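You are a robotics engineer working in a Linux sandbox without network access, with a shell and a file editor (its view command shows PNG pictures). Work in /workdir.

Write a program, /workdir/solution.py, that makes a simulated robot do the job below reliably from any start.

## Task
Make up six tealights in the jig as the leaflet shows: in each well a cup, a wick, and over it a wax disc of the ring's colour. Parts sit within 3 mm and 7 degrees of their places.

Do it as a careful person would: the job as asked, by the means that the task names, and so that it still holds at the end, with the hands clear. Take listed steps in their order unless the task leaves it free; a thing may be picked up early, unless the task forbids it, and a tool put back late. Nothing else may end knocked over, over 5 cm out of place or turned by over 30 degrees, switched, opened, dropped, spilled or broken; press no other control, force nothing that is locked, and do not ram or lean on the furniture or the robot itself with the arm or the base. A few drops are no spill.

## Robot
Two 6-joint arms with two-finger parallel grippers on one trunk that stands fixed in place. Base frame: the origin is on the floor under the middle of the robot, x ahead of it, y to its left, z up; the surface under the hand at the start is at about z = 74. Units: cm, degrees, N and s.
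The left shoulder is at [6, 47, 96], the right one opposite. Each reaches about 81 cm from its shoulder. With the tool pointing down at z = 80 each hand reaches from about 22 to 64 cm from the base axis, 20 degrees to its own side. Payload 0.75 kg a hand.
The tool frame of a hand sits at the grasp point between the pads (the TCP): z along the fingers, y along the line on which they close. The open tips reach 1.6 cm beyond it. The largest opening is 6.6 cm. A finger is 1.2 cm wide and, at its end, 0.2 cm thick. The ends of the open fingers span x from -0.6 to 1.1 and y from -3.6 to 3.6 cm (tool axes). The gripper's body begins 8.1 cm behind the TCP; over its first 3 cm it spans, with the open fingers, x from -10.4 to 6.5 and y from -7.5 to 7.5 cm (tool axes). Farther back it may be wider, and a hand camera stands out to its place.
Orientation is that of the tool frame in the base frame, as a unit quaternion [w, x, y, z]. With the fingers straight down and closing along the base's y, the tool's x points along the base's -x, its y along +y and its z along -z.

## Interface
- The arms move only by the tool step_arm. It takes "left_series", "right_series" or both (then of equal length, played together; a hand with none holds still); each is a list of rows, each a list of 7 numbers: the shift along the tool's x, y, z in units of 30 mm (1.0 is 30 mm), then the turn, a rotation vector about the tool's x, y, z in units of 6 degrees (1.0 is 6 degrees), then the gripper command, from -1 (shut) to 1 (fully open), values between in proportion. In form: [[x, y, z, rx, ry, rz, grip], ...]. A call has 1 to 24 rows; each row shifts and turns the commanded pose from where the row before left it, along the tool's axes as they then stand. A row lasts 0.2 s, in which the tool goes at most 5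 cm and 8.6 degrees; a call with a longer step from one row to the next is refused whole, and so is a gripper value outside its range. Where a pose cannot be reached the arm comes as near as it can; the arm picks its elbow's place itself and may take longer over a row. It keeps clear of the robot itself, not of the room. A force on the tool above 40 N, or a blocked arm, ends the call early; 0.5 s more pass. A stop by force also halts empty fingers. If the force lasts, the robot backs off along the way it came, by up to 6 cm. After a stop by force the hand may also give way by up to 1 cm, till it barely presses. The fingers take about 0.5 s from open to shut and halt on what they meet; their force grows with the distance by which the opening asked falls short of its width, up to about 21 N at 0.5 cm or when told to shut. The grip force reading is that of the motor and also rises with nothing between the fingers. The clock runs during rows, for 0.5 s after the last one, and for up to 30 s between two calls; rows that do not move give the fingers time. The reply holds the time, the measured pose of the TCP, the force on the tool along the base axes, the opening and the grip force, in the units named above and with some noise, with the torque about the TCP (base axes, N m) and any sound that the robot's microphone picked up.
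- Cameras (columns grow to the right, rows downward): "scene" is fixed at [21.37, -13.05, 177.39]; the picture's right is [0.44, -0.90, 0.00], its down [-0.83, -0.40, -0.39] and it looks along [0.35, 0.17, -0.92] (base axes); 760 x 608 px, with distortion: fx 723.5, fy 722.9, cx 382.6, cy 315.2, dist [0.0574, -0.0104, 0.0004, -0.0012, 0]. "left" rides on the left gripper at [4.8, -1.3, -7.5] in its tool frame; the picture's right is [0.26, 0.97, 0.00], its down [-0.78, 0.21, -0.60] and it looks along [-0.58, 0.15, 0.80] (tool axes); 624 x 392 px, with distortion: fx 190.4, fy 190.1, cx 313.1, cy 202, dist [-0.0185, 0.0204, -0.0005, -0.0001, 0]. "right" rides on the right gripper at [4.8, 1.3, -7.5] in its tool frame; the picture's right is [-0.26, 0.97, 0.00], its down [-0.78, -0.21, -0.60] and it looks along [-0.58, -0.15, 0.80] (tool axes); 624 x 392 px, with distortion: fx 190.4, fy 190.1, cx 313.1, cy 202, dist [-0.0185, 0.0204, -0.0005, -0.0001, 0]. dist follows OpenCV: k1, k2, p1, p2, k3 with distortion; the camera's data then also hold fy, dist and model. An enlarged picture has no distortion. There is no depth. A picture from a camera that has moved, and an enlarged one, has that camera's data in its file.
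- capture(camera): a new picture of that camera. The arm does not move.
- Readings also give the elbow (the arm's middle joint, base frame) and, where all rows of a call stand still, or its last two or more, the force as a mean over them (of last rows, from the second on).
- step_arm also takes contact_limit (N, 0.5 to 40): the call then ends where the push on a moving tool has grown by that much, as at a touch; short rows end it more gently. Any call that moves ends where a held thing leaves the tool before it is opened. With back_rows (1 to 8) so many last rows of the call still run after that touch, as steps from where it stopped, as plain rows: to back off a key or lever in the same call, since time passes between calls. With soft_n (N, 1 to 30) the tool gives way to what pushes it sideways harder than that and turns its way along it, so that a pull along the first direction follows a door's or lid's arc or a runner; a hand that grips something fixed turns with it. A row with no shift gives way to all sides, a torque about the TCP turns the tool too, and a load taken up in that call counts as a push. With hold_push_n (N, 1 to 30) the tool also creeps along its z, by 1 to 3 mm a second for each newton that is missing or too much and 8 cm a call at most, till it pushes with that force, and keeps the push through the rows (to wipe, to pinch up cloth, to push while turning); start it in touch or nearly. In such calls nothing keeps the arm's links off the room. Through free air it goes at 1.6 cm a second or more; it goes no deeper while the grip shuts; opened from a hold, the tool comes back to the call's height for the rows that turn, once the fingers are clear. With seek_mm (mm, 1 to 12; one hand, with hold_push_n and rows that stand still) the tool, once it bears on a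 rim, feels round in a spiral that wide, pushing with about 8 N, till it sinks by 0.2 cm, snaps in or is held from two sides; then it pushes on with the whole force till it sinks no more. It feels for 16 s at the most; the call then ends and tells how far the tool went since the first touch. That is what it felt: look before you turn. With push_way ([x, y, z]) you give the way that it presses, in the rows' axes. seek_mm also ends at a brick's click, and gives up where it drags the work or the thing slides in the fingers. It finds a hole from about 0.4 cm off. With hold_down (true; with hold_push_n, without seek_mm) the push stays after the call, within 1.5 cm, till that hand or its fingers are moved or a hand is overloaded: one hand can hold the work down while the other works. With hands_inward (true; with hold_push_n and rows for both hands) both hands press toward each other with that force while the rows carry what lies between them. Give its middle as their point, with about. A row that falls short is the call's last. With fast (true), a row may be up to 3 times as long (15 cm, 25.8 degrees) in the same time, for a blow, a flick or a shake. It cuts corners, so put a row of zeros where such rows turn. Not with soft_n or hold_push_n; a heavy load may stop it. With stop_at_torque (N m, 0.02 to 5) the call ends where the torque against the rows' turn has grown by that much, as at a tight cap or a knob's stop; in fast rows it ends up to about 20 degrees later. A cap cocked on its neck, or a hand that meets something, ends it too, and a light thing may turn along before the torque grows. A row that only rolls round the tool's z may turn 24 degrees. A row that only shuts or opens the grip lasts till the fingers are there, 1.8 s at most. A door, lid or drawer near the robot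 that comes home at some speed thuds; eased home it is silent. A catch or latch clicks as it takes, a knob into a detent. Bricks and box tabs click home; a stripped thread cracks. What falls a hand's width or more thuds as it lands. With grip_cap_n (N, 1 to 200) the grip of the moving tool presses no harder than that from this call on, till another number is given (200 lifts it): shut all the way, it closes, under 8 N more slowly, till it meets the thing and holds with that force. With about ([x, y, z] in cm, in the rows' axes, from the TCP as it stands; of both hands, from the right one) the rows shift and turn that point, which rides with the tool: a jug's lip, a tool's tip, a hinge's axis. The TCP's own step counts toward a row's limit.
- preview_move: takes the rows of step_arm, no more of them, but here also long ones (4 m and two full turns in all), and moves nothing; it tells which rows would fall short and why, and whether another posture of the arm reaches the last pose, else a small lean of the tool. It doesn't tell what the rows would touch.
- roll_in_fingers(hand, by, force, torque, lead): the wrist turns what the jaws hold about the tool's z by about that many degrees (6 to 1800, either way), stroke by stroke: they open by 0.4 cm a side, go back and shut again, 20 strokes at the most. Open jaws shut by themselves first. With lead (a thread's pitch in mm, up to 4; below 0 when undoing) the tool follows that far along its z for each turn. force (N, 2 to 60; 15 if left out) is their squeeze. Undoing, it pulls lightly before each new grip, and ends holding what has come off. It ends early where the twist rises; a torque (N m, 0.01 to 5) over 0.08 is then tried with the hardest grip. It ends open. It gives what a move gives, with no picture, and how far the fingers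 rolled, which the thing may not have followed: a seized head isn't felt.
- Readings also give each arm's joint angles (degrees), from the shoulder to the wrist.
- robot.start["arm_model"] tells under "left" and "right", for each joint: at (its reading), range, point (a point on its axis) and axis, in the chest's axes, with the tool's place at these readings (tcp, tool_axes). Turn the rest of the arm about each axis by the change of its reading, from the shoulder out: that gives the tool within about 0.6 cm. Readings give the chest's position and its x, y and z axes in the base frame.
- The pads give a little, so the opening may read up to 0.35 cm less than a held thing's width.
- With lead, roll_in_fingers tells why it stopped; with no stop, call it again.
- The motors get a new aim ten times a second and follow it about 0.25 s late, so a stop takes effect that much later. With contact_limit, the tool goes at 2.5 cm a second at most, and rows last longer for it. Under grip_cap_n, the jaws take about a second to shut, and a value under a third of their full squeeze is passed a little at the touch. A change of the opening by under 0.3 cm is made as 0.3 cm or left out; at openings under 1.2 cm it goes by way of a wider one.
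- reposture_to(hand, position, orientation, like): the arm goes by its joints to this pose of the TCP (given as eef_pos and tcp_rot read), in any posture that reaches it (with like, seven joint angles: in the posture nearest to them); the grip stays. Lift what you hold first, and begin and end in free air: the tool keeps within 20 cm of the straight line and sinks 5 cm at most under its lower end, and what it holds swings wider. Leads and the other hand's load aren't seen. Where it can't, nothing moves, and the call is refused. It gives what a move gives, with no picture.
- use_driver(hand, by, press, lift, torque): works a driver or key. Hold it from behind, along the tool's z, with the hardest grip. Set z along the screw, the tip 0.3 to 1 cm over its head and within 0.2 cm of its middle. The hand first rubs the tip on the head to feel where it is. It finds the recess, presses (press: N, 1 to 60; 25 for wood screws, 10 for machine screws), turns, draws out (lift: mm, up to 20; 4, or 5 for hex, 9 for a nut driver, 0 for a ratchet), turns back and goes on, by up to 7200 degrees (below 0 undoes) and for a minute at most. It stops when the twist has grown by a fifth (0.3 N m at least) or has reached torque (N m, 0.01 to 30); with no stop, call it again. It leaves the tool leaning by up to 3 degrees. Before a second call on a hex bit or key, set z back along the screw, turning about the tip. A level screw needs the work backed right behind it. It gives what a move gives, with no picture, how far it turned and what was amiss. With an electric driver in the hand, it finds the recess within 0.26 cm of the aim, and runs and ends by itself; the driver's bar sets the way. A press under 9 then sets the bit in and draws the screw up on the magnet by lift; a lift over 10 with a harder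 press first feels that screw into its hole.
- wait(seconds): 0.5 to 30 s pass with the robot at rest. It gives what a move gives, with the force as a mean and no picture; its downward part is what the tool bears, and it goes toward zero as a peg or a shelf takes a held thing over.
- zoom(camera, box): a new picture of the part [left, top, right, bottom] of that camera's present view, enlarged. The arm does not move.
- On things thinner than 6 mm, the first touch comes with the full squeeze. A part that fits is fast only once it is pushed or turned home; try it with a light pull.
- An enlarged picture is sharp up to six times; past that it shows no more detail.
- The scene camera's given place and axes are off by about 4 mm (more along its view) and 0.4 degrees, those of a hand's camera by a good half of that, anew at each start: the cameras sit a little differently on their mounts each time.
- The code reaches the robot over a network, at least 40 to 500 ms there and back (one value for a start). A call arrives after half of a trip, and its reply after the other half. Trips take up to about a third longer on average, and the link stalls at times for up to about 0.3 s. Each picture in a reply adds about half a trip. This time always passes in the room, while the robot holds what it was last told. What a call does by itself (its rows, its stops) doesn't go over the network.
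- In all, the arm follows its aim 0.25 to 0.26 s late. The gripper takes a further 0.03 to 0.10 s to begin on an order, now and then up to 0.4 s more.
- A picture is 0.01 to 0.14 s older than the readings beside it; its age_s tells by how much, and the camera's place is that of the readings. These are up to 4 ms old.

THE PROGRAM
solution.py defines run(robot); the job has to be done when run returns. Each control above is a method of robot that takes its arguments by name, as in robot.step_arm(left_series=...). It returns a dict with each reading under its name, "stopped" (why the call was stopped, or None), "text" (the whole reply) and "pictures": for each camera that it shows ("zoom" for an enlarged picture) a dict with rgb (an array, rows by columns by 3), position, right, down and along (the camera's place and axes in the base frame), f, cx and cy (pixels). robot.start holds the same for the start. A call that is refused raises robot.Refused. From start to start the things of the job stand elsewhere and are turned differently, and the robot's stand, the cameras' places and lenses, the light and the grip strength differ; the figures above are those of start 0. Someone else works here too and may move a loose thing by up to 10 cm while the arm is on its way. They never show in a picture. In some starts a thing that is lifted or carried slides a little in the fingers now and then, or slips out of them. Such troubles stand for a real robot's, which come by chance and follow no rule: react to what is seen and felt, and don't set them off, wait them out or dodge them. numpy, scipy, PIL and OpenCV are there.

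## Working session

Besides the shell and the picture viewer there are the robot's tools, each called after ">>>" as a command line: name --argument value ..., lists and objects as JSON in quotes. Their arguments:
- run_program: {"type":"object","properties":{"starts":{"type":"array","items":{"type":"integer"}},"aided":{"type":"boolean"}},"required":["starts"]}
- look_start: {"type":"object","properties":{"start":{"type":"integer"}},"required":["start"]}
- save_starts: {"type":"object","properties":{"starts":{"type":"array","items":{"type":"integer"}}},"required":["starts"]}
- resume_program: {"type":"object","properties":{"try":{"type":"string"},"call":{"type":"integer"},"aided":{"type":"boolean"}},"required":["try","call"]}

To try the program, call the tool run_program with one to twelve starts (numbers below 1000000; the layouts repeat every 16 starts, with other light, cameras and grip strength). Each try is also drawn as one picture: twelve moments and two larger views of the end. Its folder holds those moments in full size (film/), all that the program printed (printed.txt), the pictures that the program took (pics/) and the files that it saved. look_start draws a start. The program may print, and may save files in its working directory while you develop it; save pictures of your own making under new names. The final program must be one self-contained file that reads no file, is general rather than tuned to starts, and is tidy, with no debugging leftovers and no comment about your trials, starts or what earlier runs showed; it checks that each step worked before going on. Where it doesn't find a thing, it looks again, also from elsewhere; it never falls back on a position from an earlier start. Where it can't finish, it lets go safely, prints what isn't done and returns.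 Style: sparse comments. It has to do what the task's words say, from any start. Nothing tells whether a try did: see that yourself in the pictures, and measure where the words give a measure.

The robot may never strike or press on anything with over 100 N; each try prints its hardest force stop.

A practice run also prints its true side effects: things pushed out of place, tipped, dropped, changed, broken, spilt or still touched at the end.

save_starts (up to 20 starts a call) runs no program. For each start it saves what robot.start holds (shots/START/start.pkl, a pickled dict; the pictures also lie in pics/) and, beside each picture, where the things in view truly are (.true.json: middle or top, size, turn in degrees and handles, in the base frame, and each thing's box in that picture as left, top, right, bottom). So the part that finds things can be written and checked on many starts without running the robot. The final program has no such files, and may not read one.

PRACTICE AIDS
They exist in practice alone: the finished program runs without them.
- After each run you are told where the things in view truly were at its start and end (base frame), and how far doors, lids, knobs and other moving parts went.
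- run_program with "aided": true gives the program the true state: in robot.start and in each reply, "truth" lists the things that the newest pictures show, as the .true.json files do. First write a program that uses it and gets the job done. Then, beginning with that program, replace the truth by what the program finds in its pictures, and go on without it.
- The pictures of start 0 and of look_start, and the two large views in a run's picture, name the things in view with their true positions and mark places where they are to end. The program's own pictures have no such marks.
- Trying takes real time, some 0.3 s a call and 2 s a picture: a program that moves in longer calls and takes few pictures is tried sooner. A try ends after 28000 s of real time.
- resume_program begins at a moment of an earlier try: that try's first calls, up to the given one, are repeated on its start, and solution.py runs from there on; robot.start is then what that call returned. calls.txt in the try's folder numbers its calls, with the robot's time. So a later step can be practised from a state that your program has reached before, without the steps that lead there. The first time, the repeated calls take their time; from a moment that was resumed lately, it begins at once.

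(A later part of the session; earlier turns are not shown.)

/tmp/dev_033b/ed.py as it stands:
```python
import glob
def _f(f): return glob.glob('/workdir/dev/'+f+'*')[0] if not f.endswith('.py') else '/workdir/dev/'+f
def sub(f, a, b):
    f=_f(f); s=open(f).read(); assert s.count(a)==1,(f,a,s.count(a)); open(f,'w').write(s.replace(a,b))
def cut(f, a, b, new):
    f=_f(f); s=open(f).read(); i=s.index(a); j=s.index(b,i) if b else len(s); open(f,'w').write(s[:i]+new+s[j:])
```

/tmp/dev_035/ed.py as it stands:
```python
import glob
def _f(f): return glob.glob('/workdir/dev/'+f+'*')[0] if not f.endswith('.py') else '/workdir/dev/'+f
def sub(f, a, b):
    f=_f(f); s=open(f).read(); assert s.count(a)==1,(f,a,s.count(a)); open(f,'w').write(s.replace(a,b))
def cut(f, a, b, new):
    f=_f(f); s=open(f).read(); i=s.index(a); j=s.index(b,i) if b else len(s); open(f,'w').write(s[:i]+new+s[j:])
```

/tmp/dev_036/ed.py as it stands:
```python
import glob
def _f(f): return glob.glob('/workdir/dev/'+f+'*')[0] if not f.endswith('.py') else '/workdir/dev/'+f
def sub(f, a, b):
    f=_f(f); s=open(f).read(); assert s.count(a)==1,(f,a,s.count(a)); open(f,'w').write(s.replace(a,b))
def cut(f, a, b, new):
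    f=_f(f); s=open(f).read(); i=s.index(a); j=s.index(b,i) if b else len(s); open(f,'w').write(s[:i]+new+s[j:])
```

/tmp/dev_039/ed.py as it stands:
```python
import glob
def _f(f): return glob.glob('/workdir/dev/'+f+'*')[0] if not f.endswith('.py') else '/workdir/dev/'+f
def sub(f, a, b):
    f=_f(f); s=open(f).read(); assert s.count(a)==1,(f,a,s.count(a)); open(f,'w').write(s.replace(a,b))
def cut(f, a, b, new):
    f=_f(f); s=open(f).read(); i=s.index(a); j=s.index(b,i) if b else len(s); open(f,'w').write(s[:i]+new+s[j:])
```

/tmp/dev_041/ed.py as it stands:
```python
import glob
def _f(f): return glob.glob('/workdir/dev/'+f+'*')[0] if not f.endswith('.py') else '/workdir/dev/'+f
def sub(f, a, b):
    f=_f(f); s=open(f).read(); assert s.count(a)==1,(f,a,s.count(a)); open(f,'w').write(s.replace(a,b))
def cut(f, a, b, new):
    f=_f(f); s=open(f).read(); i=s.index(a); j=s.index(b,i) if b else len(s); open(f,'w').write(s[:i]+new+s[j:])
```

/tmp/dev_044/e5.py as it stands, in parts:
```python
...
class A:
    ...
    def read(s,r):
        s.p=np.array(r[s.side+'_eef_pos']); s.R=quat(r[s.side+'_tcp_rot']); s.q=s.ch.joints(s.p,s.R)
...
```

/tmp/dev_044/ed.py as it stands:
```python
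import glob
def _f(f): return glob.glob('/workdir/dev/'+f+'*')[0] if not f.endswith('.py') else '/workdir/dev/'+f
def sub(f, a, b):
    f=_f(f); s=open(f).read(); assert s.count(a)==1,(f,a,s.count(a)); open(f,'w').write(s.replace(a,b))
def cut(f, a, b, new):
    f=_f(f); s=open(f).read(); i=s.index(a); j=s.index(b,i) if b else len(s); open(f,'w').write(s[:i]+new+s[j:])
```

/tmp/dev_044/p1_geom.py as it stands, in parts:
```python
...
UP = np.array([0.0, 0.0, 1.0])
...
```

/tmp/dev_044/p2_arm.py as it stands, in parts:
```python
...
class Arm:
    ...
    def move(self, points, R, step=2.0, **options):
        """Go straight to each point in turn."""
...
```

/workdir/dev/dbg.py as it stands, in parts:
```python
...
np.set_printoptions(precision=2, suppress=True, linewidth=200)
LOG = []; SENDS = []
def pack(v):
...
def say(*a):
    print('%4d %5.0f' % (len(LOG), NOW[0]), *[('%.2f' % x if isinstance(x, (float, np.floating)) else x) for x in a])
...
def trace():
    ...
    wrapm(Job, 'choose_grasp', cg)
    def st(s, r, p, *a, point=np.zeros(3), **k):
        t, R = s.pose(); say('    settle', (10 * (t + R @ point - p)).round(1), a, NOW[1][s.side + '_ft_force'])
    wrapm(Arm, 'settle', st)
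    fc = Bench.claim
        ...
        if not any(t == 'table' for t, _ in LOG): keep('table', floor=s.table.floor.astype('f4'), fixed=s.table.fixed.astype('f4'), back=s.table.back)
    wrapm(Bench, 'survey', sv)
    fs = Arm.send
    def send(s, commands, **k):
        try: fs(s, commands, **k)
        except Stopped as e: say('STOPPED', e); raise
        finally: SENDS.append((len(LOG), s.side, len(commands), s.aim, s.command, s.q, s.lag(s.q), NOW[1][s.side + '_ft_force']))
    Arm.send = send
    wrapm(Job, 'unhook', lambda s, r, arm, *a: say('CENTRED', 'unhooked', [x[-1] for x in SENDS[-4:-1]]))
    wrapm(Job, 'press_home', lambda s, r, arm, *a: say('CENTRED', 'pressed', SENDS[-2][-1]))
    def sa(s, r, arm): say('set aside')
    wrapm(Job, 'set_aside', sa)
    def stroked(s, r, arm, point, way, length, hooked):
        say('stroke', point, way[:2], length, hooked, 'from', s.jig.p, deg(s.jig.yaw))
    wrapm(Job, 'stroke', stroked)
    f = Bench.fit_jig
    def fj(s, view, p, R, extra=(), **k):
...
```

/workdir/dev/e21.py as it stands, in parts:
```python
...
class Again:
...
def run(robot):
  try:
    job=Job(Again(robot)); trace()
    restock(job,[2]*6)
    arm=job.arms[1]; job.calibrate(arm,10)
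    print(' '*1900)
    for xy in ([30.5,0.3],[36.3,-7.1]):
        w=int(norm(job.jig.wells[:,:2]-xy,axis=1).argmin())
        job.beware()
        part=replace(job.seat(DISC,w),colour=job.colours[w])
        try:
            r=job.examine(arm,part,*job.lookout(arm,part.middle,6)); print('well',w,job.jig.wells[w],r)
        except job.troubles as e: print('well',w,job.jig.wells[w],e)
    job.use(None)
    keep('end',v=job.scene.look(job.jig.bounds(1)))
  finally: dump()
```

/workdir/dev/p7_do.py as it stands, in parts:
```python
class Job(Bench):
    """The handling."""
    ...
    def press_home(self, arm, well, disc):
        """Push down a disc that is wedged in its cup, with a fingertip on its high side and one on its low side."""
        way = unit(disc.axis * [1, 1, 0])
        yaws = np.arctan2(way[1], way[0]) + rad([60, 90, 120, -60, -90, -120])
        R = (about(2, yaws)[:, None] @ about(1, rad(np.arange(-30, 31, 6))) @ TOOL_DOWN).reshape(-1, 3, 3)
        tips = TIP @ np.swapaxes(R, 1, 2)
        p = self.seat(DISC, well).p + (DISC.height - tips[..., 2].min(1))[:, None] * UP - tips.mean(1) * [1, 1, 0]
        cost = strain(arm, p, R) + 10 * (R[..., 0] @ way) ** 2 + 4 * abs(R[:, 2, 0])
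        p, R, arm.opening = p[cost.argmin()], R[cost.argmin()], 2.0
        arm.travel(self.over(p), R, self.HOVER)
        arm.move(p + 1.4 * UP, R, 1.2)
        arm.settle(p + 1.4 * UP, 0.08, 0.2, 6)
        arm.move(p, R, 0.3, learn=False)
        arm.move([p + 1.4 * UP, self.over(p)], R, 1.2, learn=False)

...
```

```bash
cd /workdir; python3 - <<'E'
exec(open('/workdir/dev/ed.py').read())
sub('p7_do',"        arm.move(p, R, 0.3, learn=False)\n        arm.move([p + 1.4 * UP","        arm.move([p, p - 0.7 * UP], R, 0.3, learn=False)\n        arm.move([p + 1.4 * UP")
sub('dbg',"say('CENTRED', 'unhooked', [x[-1] for x in SENDS[-4:-1]])","say('CENTRED', 'unhooked')")
sub('dbg',"def st(s, r, p, *a, point=np.zeros(3), **k):\n","def st(s, r, p, *a, point=np.zeros(3), **k):\n        if QUIET: return\n")
sub('dbg',"LOG = []; SENDS = []","LOG = []; SENDS = []; QUIET = []")
sub('e21',"job=Job(Again(robot)); trace()","job=Job(Again(robot)); trace(); QUIET.append(1)")
E
./build.sh e21
```

```text
(no output)
```

>>> resume_program --try "048_start50" --call 804

```text
start 50: the program ran to its end; ended at 1892 s after 191 calls; force stops 0; side effects: none; picture: runs/051_start50/film.png
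truly, at the start (base frame, cm): tealight jig middle [53.5, -2.0, 75.1], turned -90.0 degrees; tealight cup middle [64.8, 26.1, 75.6], turned 158.0 degrees; wick middle [54.6, 11.7, 75.7], turned 0.0 degrees; cream wax disc middle [47.9, -18.2, 75.5], turned 171.0 degrees; tealight cup middle [50.0, 34.1, 75.6], turned -154.0 degrees; wick middle [45.7, 12.1, 75.7], turned 140.0 degrees; red wax disc middle [41.2, -16.4, 75.1], turned 50.0 degrees; tealight cup middle [67.2, 15.7, 75.6], turned -44.0 degrees; wick middle [54.0, 27.6, 76.6], turned 61.0 degrees; green wax disc middle [61.7, -37.6, 75.5], turned 35.0 degrees; tealight cup middle [59.0, 33.1, 75.6], turned 140.0 degrees; wick middle [50.0, -23.6, 76.6], turned 48.0 degrees; red wax disc middle [68.6, -27.5, 75.2], turned -42.0 degrees; tealight cup middle [48.6, 22.7, 75.6], turned -170.0 degrees; wick middle [58.7, -22.3, 76.6], turned 95.0 degrees; green wax disc middle [61.4, -30.8, 75.5], turned 83.0 degrees
truly, at the end (base frame, cm): tealight jig middle [33.7, 0.1, 75.1], turned -97.0 degrees; tealight cup middle [29.7, -6.0, 76.3], turned 87.0 degrees; wick middle [37.0, -0.1, 77.4], turned -23.0 degrees; cream wax disc middle [36.2, -6.7, 76.8], turned 172.0 degrees; tealight cup middle [31.2, 7.1, 76.3], turned 157.0 degrees; wick middle [37.7, 6.4, 77.4], turned 128.0 degrees; red wax disc middle [30.3, 0.5, 76.9], turned 56.0 degrees; tealight cup middle [36.2, -6.7, 76.3], turned -101.0 degrees; wick middle [31.2, 7.1, 77.4], turned 28.0 degrees; green wax disc middle [61.7, -37.6, 75.5], turned 35.0 degrees; tealight cup middle [30.4, 0.5, 76.3], turned 121.0 degrees; wick middle [36.1, -6.8, 77.4], turned 49.0 degrees; red wax disc middle [68.6, -27.5, 75.2], turned -42.0 degrees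; tealight cup middle [37.7, 6.3, 76.3], turned 166.0 degrees; wick middle [30.5, 0.5, 77.4], turned 134.0 degrees; green wax disc middle [61.4, -30.8, 75.5], turned 83.0 degrees
                                                                                                                                                                                                                                                                                                                                                                                                                                                                                                                                                                                                                                                                                                                                                                                                                 
  35  1643 NOT SEATED 3 <disc [30.4   0.16 76.43] t24@22 s0.67> off [-0.07 -0.01  0.63]
  36  1655 CENTRED pressed [0.8, 0.7, 18.5]
  38  1661 NOT SEATED 3 <disc [30.47  0.19 76.4 ] t23@22 s0.67> off [-0.    0.02  0.6 ]
  39  1685 CENTRED unhooked
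  41  1691 NOT SEATED 3 <disc [30.48  0.19 76.41] t23@24 s0.67> off [-0.01  0.03  0.61]
  42  1704 CENTRED pressed [-0.5, -4.8, 17.2]
  44  1710 NOT SEATED 3 <disc [30.47  0.17 76.4 ] t23@23 s0.67> off [-0.01  0.01  0.61]
  45  1738 CENTRED unhooked
  47  1744 NOT SEATED 3 <disc [30.42  0.26 76.39] t22@11 s0.71> off [-0.05  0.05  0.6 ]
  48  1756 CENTRED pressed [-5.4, -13.2, 18.5]
  50  1762 NOT SEATED 3 <disc [30.4   0.25 76.33] t22@4 s0.69> off [-0.06  0.01  0.53]
  51  1762   ident <rdisc [30.39  0.24 76.41] t22@4 s0.68> hover 0.23
well 3 [30.69  0.25 76.2 ] <rdisc [30.39  0.24 76.41] t22@4 s0.68>
  54  1769 NOT SEATED 0 <disc [36.41 -6.8  76.38] t25@-67 s0.67> off [0.04 0.04 0.57]
  55  1782 CENTRED pressed [-2.4, -3.2, 24.0]
  57  1787 NOT SEATED 0 <disc [36.53 -6.89 76.33] t17@-83 s0.68> off [0.08 0.01 0.55]
  58  1812 CENTRED unhooked
  60  1818 NOT SEATED 0 <disc [36.54 -6.87 76.26] t16@-80 s0.71> off [0.1  0.04 0.48]
  61  1831 CENTRED pressed [-2.4, -3.8, 22.8]
  63  1838 NOT SEATED 0 <disc [36.47 -6.89 76.21] t17@-81 s0.68> off [0.03 0.02 0.44]
  64  1860 CENTRED unhooked
  66  1866 NOT SEATED 0 <disc [36.4  -7.01 76.21] t13@-73 s0.71> off [-0.03 -0.06  0.44]
  67  1879 CENTRED pressed [-5.1, -4.7, 19.5]
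  69  1885 NOT SEATED 0 <disc [36.45 -6.89 76.15] t12@-81 s0.70> off [-0.    0.07  0.38]
  70  1885   ident <cdisc [36.5  -6.88 76.02] t10@-94 s0.70> hover 0.17
well 0 [36.47 -7.08 76.2 ] <cdisc [36.5  -6.88 76.02] t10@-94 s0.70>
```

```bash
cd /workdir && ls && cat build.sh && wc -l dev/p?_*.py
```

```text
__pycache__
build.sh
dev
pics
runs
shots
solution.py
start0
#!/bin/sh
cd /workdir; cat dev/p[0-9]_*.py > solution.py
if [ -n "$1" ]; then cat dev/dbg.py dev/$1.py >> solution.py; fi
python3 -m py_compile solution.py
  127 dev/p1_geom.py
  223 dev/p2_arm.py
  217 dev/p3_see.py
  248 dev/p4_parts.py
  328 dev/p5_plan.py
  296 dev/p6_job.py
  383 dev/p7_do.py
 1822 total
```

```bash
cd /workdir && cat dev/p7_do.py
```

```text
class Job(Bench):
    """The handling."""
    WORK = np.array([33.0, 0.0, Jig.TOP])  # where both arms reach all wells from above

    def __init__(self, robot):
        super().__init__(robot)
        self.troubles = Lost, Stopped, robot.Refused
        self.home, self.held, self.width, self.tried, self.visits = None, None, 0, [], [0] * len(Jig.WELLS)

    def shove(self, arm, goal, tolerance, twist):
        """Slide the jig with a fingertip till it is at the goal (place, yaw) within the tolerances."""
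        def remaining(offset, turned):
            far = np.maximum(abs(offset) - tolerance / 2, 0)
            return far / 3.5 + np.maximum(deg(abs(turned)) - twist / 2 - 1.5 * far, 0) / 12

        self.use(arm)
        goal = complex(*goal[0][:2]), goal[1]
        for _ in range(18):
            if abs(complex(*self.jig.p[:2]) - goal[0]) < tolerance and deg(abs(wrap(self.jig.yaw - goal[1]))) < twist:
                return
            heights = self.table.heights(self.loose, with_jig=False)
            stroke = next_stroke(self.table, heights, arm.chain.shoulder, goal, remaining, self.lacking(CUP))
            if stroke is None:
                return
            point, way, length, hooked = stroke
            self.stroke(arm, point, way, length, hooked)
            self.jig.p = self.jig.p + 0.7 * length * way
            self.follow_jig(arm)
        raise Lost('the jig does not slide into place')

    def stroke(self, arm, point, way, length, hooked):
        """One push or pull. A pull makes the soft arm rise, so it bears down as the load comes on."""
        R = leans(arm, point)
        tips, sides = (np.vstack([x, x * [1, -1, 1]]) @ np.swapaxes(R, 1, 2) for x in (TIP, FINGER_POINTS))
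        offset = -tips.mean(1) * [1, 1, 0] - (tips[..., 2].min(1) + (0.55 if hooked else 0.9))[:, None] * UP
        tips, sides = tips + offset[:, None], sides + offset[:, None]
        lead = np.where(sides[..., 2] < 0.1, sides @ way, 0).max(1)[:, None] * way
        start, end = point + offset - (2 * way if hooked else lead + 0.6 * way), point + offset - lead + length * way
        wedging = 0 if hooked else lead @ way - (tips @ way).max(1)  # a finger's flank would press the jig down
        cost = (np.maximum((0 if hooked else 0.5) - R[..., 2] @ way, 0) / 0.2) ** 2 + 8 * wedging
        for p, things in ((start, self.loose + self.placed), (end + 1.5 * way, self.loose)):
            self.table.beware(self.table.heights(things, with_jig=False))
            cost += strain(arm, p, R) - 40 * np.minimum(self.table.room(p, R, [0]), 0)
        start, end, R, arm.opening = start[cost.argmin()], end[cost.argmin()], R[cost.argmin()], 0.0
        arm.travel(start + 4 * UP, R, 82)
        arm.move(start, R, 1.2, learn=False)
        against = max(way @ unit((arm.chain.shoulder - point) * [1, 1, 0]), 0)
        press = (2.5 * against + 0.3 * hooked) * UP
        try:
            aim = end + (0.8 + 2 * against) * way - press
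            arm.move([start + way, start + (1 + 2 * against) * way - press, aim], R, 0.6, learn=False)
            short = (end - arm.pose()[0]) @ way
            if short > 0.2:
                arm.move(aim + min(short, 1.5) * way, R, 0.6, learn=False)
        except Stopped:
            pass
        back = arm.pose()[0] - 0.5 * way
        arm.move([back, back + 4.5 * UP], R, learn=False)

    def follow_jig(self, arm):
        arm.opening = OPEN
        arm.travel(*self.lookout(arm, self.jig.p, 10), 82)
        sight = self.sight_jig(arm, 5, 35)
        if sight:
            self.jig.place(*sight[:2])
        else:
            self.find_jig()
            self.use(arm)

    def over(self, p):
        return np.r_[p[:2], max(p[2] + 2.5, self.HOVER)]

    def choose_grasp(self, arm, part, well, like):
        """The best tool pose on the part, by preference one that can also seat it, and the width there."""
        shape, seat = part.shape, self.seat(part.shape, well)
        self.beware(well)
        onward = grasps(arm, self.table, replace(seat, p=seat.p + (shape.drop - 0.05) * UP), 0)[2].min(0)
        self.beware(shift=np.clip(self.table.hover(part), -0.3, 0.3) - 0.1 * (part.tilt > 60))
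        p, R, cost = grasps(arm, self.table, part, 0.7)
        cost += HOLDS[shape][2] + np.minimum(onward, 7) + unlike(R, like)
        best = np.unravel_index(cost.argmin(), cost.shape)
        if np.isinf(cost[best]):
            self.loose.append(part)
            self.doubted.append(part.middle)
            raise Lost(f'no room to grip the {shape.name}')
        return p[best], R[best], HOLDS[shape][3][best[1]]

    def pick(self, arm, part, well):
        """Take the part up, unless a close look shows that it sits in a well already."""
        self.use(arm)
        self.beware()
        (above, looking), like = self.lookout(arm, part.middle, 6), None
        for _ in range(4):
            part = self.examine(arm, part, above, looking)
            if part is None:
                return
            p, R, self.width = self.choose_grasp(arm, part, well, like)
            if unlike(R, looking) < 0.6:
                break
            above, looking, like = self.over(p), R, R
        self.reach_down(arm, p, R, self.width)
        self.held = centred(replace(part, in_cup=False).relative(*arm.pose()))
        arm.fingers(0, SQUEEZE)
        arm.move([p + unit(UP - R[2, 1] * R[:, 1]), self.over(p)], R, 1.2)
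        self.inspect(arm, self.over(p), R)

    def reach_down(self, arm, p, R, width):
        arm.opening, way = width + SPARE, unit(UP - R[2, 1] * R[:, 1])
        arm.travel(self.over(p), R, self.HOVER)
        arm.move(p + 1.8 * way, R, 1.2)
        arm.move(p + 0.4 * way, R, 0.8)
        arm.settle(p, 0.1, 0.06, 6, keep_pressing=True)

    def inspect(self, arm, p, R):
        """Go to the pose, and see where the part is in the fingers against two backgrounds."""
        views = []
        for point in (arm.within_reach(p + 1.6 * (R[:, 0] + arm.outward * R[:, 1]) * [1, 1, 0], R), p):
            self.go(arm, point, R)
            view = arm.look(cube(self.held.carried(*arm.pose()).middle, 2.2))
            views.append(view.relative(*view.tool))
        held = locate(self.held, views)
        if held.score < (0.38 if held.shape is CUP else 0.27) or abs(arm.width - self.width) > 0.6:
            raise Lost(f'the {held.shape.name} is not in the fingers as it was')
        self.held = held

    def choose_delivery(self, arm, goal, drop, like=None, tilt=0):
        """Tool poses that bring the held part to the goal, or as near over it as the hand has room, with costs."""
        held = self.held
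        p, R = deliveries(held, goal, arm.pose()[1] if like is None else like, tilt)
        if tilt:
            p = p + (goal.p[2] - held.carried(p[0], R[0]).surface()[:, 2].min()) * UP
        lift = np.maximum(-self.table.room(p, R, (self.width, self.width + SPARE)), 0)
        return p + lift[:, None] * UP, R, np.where(lift < drop, strain(arm, p, R) + 4 * lift + unlike(R, like), np.inf)

    def release(self, arm, R):
        """Let go, and look where the part has come to rest."""
        part, p, self.held = self.held.carried(*arm.pose()), arm.pose()[0], None
        self.latest = part.p
        arm.fingers(self.width + SPARE)
        arm.move([p + UP, self.over(p)], R, 1.2)
        part = self.table.rest(part, part.middle + UP)
        try:
            part = self.examine(arm, part, self.over(p), R)
        except self.troubles:
            self.loose.append(replace(part, score=0.3))
            raise
        if part:
            self.loose.append(part)

    def examine(self, arm, part, p, R):
        """Look at a part from both sides; gives it as it lies, or nothing if it is now counted as placed."""
        well = self.next_well(part)
        for attempt in range(6):
            views = self.look_twice(arm, part, p, R)
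            if self.claim(part, views):
                return None
            if attempt == 5 or part.shape is not DISC or well is None:
                break
            seat = self.seat(DISC, well)
            disc = self.in_seat(seat, views)
            offset = disc.middle - seat.middle
            hangs = disc.score > 0.5 and norm(offset[:2]) < 0.6 and 0.2 < offset[2] < 1.6
            if not hangs or not any(self.credible(disc, view) for view in views):
                break
            (self.unhook if attempt % 2 else self.press_home)(arm, well, disc)
        return self.identify(part, views)

    def press_home(self, arm, well, disc):
        """Push down a disc that is wedged in its cup, with a fingertip on its high side and one on its low side."""
        way = unit(disc.axis * [1, 1, 0])
        yaws = np.arctan2(way[1], way[0]) + rad([60, 90, 120, -60, -90, -120])
        R = (about(2, yaws)[:, None] @ about(1, rad(np.arange(-30, 31, 6))) @ TOOL_DOWN).reshape(-1, 3, 3)
        tips = TIP @ np.swapaxes(R, 1, 2)
        p = self.seat(DISC, well).p + (DISC.height - tips[..., 2].min(1))[:, None] * UP - tips.mean(1) * [1, 1, 0]
        cost = strain(arm, p, R) + 10 * (R[..., 0] @ way) ** 2 + 4 * abs(R[:, 2, 0])
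        p, R, arm.opening = p[cost.argmin()], R[cost.argmin()], 2.0
        arm.travel(self.over(p), R, self.HOVER)
        arm.move(p + 1.4 * UP, R, 1.2)
        arm.settle(p + 1.4 * UP, 0.08, 0.2, 6)
        arm.move([p, p - 0.7 * UP], R, 0.3, learn=False)
        arm.move([p + 1.4 * UP, self.over(p)], R, 1.2, learn=False)

    def unhook(self, arm, well, disc):
        """Level a disc that hangs on the rim of its cup by lifting the wick, and draw it off toward its low side."""
        way = unit(disc.axis * [1, 1, 0])
        self.beware(well, others=[disc])
        wick = self.seat(WICK, well)
        p, R, cost = grasps(arm, self.table, replace(wick, p=wick.p + 0.8 * UP), 0.2)
        cost += HOLDS[WICK][2] - 2 * abs(R[..., 1] @ way)
        best = np.unravel_index(cost.argmin(), cost.shape)
        if cost[best] > 15:
            return
        p, R = p[best], R[best]
        self.reach_down(arm, p, R, 0.3)
        arm.fingers(0, SQUEEZE)
        try:
            arm.move(p + 1.3 * UP, R, 0.5, learn=False)
            arm.settle(p + 1.3 * UP, 0.2, 0.15, 2)
            arm.move(p + np.outer([1.3, 0.7, 0.5], UP) + np.outer([0.35, 0.3, 0], way), R, 0.3, learn=False)
            arm.move(p + 0.15 * UP, R, 0.3, learn=False)
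        finally:
            arm.fingers(0.3 + SPARE)
        arm.move([p + 1.5 * UP, self.over(p)], R, 1.2)

    def set_aside(self, arm):
        """Stand the part on a free spot within easy reach, or else lay it there so that the next grip can."""
        held, gaps, points = self.held, self.table.gaps(self.table.heights(self.loose)), self.table.points
        reach = norm(points[..., :2] - arm.chain.shoulder[:2], axis=-1)
        merit = np.minimum(gaps, 9) - 0.5 * abs(reach - 42) - 0.3 * abs(norm(points - self.jig.p, axis=-1) - 25)
        for place in self.tried:
            merit -= 5 * (norm((points - place)[..., :2], axis=-1) < 5)
        spot = Part(held.shape, np.r_[points.reshape(-1, 3)[merit.argmax(), :2], TABLE + 0.1], np.eye(3))
        self.tried.append(spot.p)
        self.beware()
        for tilt in (0, 8, 16, 24, 32, 45, 60, 75, 90, 100):
            p, R, cost = self.choose_delivery(arm, spot, 0.15, tilt=tilt)
            if tilt > 40 and held.shape is WICK:
                for k in np.flatnonzero(np.isfinite(cost))[::2]:
                    axis = unit(R[k] @ held.axis * [1, 1, 0]) * 0.98 - 0.19 * UP
                    lying = Part(WICK, spot.p + 0.65 * UP, upright(axis))
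                    cost[k] += min((grasps(arm, self.table, lying, 0.1)[2] + HOLDS[WICK][2]).min(), 50) - 100
            if np.isfinite(cost.min()):
                break
        else:
            raise Lost(f'no way to set the {held.shape.name} down')
        p, R = p[cost.argmin()], R[cost.argmin()]
        arm.travel(self.over(p), R)
        arm.move(p + 0.4 * UP, R, 0.5)
        arm.settle(p, 0.3, 0.08, 4)
        self.tried = []
        self.release(arm, R)

    def check_jig(self, arm, well):
        """Look at the jig past the held part."""
        part = self.held.carried(*arm.pose())
        view = arm.look(cube(self.jig.wells[well], np.array([6, 6, 0])))
        p, R, quality = self.fit_jig(view, self.jig.p, self.jig.R, [part], stiffness=(1, 1, 1, 1e7, 1e7, 3e4))
        if quality < 0.25:
            raise Lost('the jig has been moved')
        self.jig.place(p, R)

    def wick_tip(self, well, views):
        views = [view.without(self.held.carried(*view.tool).surface(), 0.1) for view in views]
        wick = self.stacks[well].pop(WICK).carried(self.jig.p, self.jig.R)
        if not self.claim(wick, views):
            self.loose.append(wick)
            raise Lost('the wick no longer stands in its place')
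        wick = self.stacks[well][WICK].carried(self.jig.p, self.jig.R)
        return wick.p + WICK.height * wick.axis

    def insert(self, arm, well):
        """Seat the held part in the well or, where this grip does not allow it, set it down for another."""
        shape, R = self.held.shape, None
        for stage in range(2):
            self.beware(well)
            seat = self.seat(shape, well)
            p, R, cost = self.choose_delivery(arm, seat, shape.drop + 0.1 * stage, R)
            if np.isinf(cost.min()):
                return self.set_aside(arm)
            p, R = p[cost.argmin()], R[cost.argmin()]
            if stage:
                break
            above = p + (self.HOVER + 0.2 - self.held.carried(p, R).p[2] - 1.4 * (shape is not DISC)) * UP
            views = []
            for side in (4, -4) * (shape is DISC):
                self.go(arm, arm.within_reach(above + (side * R[:, 1] - R[:, 0]) * [1, 1, 0], R), R)
                views.append(arm.look(cube(seat.p + 1.5 * UP, 2)))
            self.inspect(arm, above, R)
            self.check_jig(arm, well)
        end = self.held.carried(p, R).p
        if shape is CUP:
            stations = [(seat.p + (Jig.DEPTH + 0.25) * UP, 0.06, 0.15, 10), (end + 0.03 * UP, 0.12, 0.1, 3)]
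        elif shape is WICK:
            end[2] = max(end[2], seat.p[2] + 0.2)
            stations = [(seat.p + 1.8 * UP, 0.3, 0.5, 3), (end, 0.05, 0.08, 12)]
        else:
            tip = self.wick_tip(well, views)
            stations = [(tip + 0.25 * UP, 0.05, 0.12, 16), (tip - 0.6 * UP, 0.3, 0.5, 3),
                        (seat.p + (CUP.height - shape.seat + 0.2) * UP, 0.05, 0.12, 12), (end, 0.3, 0.2, 2)]
        self.visits[well] += 1
        for point, *precision in stations:
            arm.move(point - R @ self.held.p, R, 0.5)
            arm.settle(point, *precision, point=self.held.p)
            R = arm.pose()[1]
        self.release(arm, R)

    def transfer(self, shape):
        """Take the nearest part of this kind one step nearer to its well."""
        def effort(task):
            part, well = task
            shoulder = self.nearest_arm(part.p).chain.shoulder
            blocked = any(norm(other.middle - self.jig.wells[well]) < 4.2 for other in self.loose if other is not part)
            return norm(part.p - shoulder) + 0.1 * norm(self.jig.wells[well] - shoulder) + 200 * blocked \
                + 30 * (self.doubts(part.middle) + self.visits[well]) + 100 * max(0.6 - part.score, 0)

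        if not self.wanted(shape) or self.missing(shape) and shape not in self.searched_in_vain:
            self.search(shape)
        part, well = min(self.wanted(shape), key=effort)
        arm, self.latest = self.nearest_arm(part.p), part.p
        self.loose.remove(part)
        self.pick(arm, part, well)
        if self.held:
            self.insert(arm, well)

    def get_clear(self):
        """After a mishap, lift the hand and set down what it may still hold: shut fingers can hide a thin part."""
        arm = self.busy
        if arm:
            p, R = arm.pose()
            self.latest = p
            arm.move(self.over(p), R, 1.2, learn=False)
            if self.held and (self.held.shape is not DISC or arm.width > 0.5):
                self.set_aside(arm)
            self.held = None

    def persist(self, step, done, patience):
        """Repeat a step till the work is done, taking stock anew after each mishap."""
        shaken, best, idle = False, 0, 0
        while not done() and idle < patience:
            try:
                if shaken:
                    self.get_clear()
                    self.survey()
                shaken = False
                step()
            except self.troubles as trouble:
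                print(trouble)
                shaken = True
                if 'left the tool' in str(trouble) and self.busy.width < 0.5:
                    self.held = None
            best, idle = max(best, len(self.placed)), 0 if len(self.placed) > best else idle + 1
        return done()

    def begin(self):
        for arm in self.arms:
            arm.come_round()
            arm.park()
        self.survey()
        self.home, self.latest = (self.jig.p, self.jig.yaw), self.jig.p

    def advance(self):
        if norm(self.jig.p - self.WORK) > 4:
            arm = self.nearest_arm(self.jig.p)
            if not arm.sightings:
                self.calibrate(arm, 4)
            self.shove(arm, (self.WORK, self.home[1]), 2.6, 20)
        for arm in self.arms:
            if len(arm.sightings) < 7:
                self.find_jig()
                self.calibrate(arm, 10)
        self.transfer(next(shape for shape in SHAPES if self.lacking(shape)))

    def jig_is_home(self):
        return norm(self.jig.p - self.home[0]) < 2.5 and deg(abs(wrap(self.jig.yaw - self.home[1]))) < 14

    def put_jig_back(self):
        for arm in sorted(self.arms, key=lambda arm: norm(self.home[0] - arm.chain.shoulder)):
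            if arm.sightings and not self.jig_is_home():
                self.shove(arm, self.home, 1.8, 10)
        self.audit()

    def do(self):
        if not self.persist(self.begin, lambda: self.home is not None, 3):
            print('Not done: nothing is made up, as the jig was not found.')
            return
        for _ in range(2):
            finished = self.persist(self.advance, lambda: not self.lacking(DISC) or self.searched_in_vain[3:], 20)
            self.persist(self.get_clear, lambda: self.held is None, 3)
            self.persist(self.put_jig_back, self.jig_is_home, 4)
            if not finished or not self.lacking(DISC):
                break
        if not self.jig_is_home():
            print('Not done: the jig is not back in its place.')
        self.persist(lambda: self.use(None), lambda: self.busy is None, 3)
        for shape in SHAPES:
            if self.lacking(shape):
                print(f'Not done: {len(self.lacking(shape))} of the wells lack their {shape.name}.')


def run(robot):
    Job(robot).do()
```

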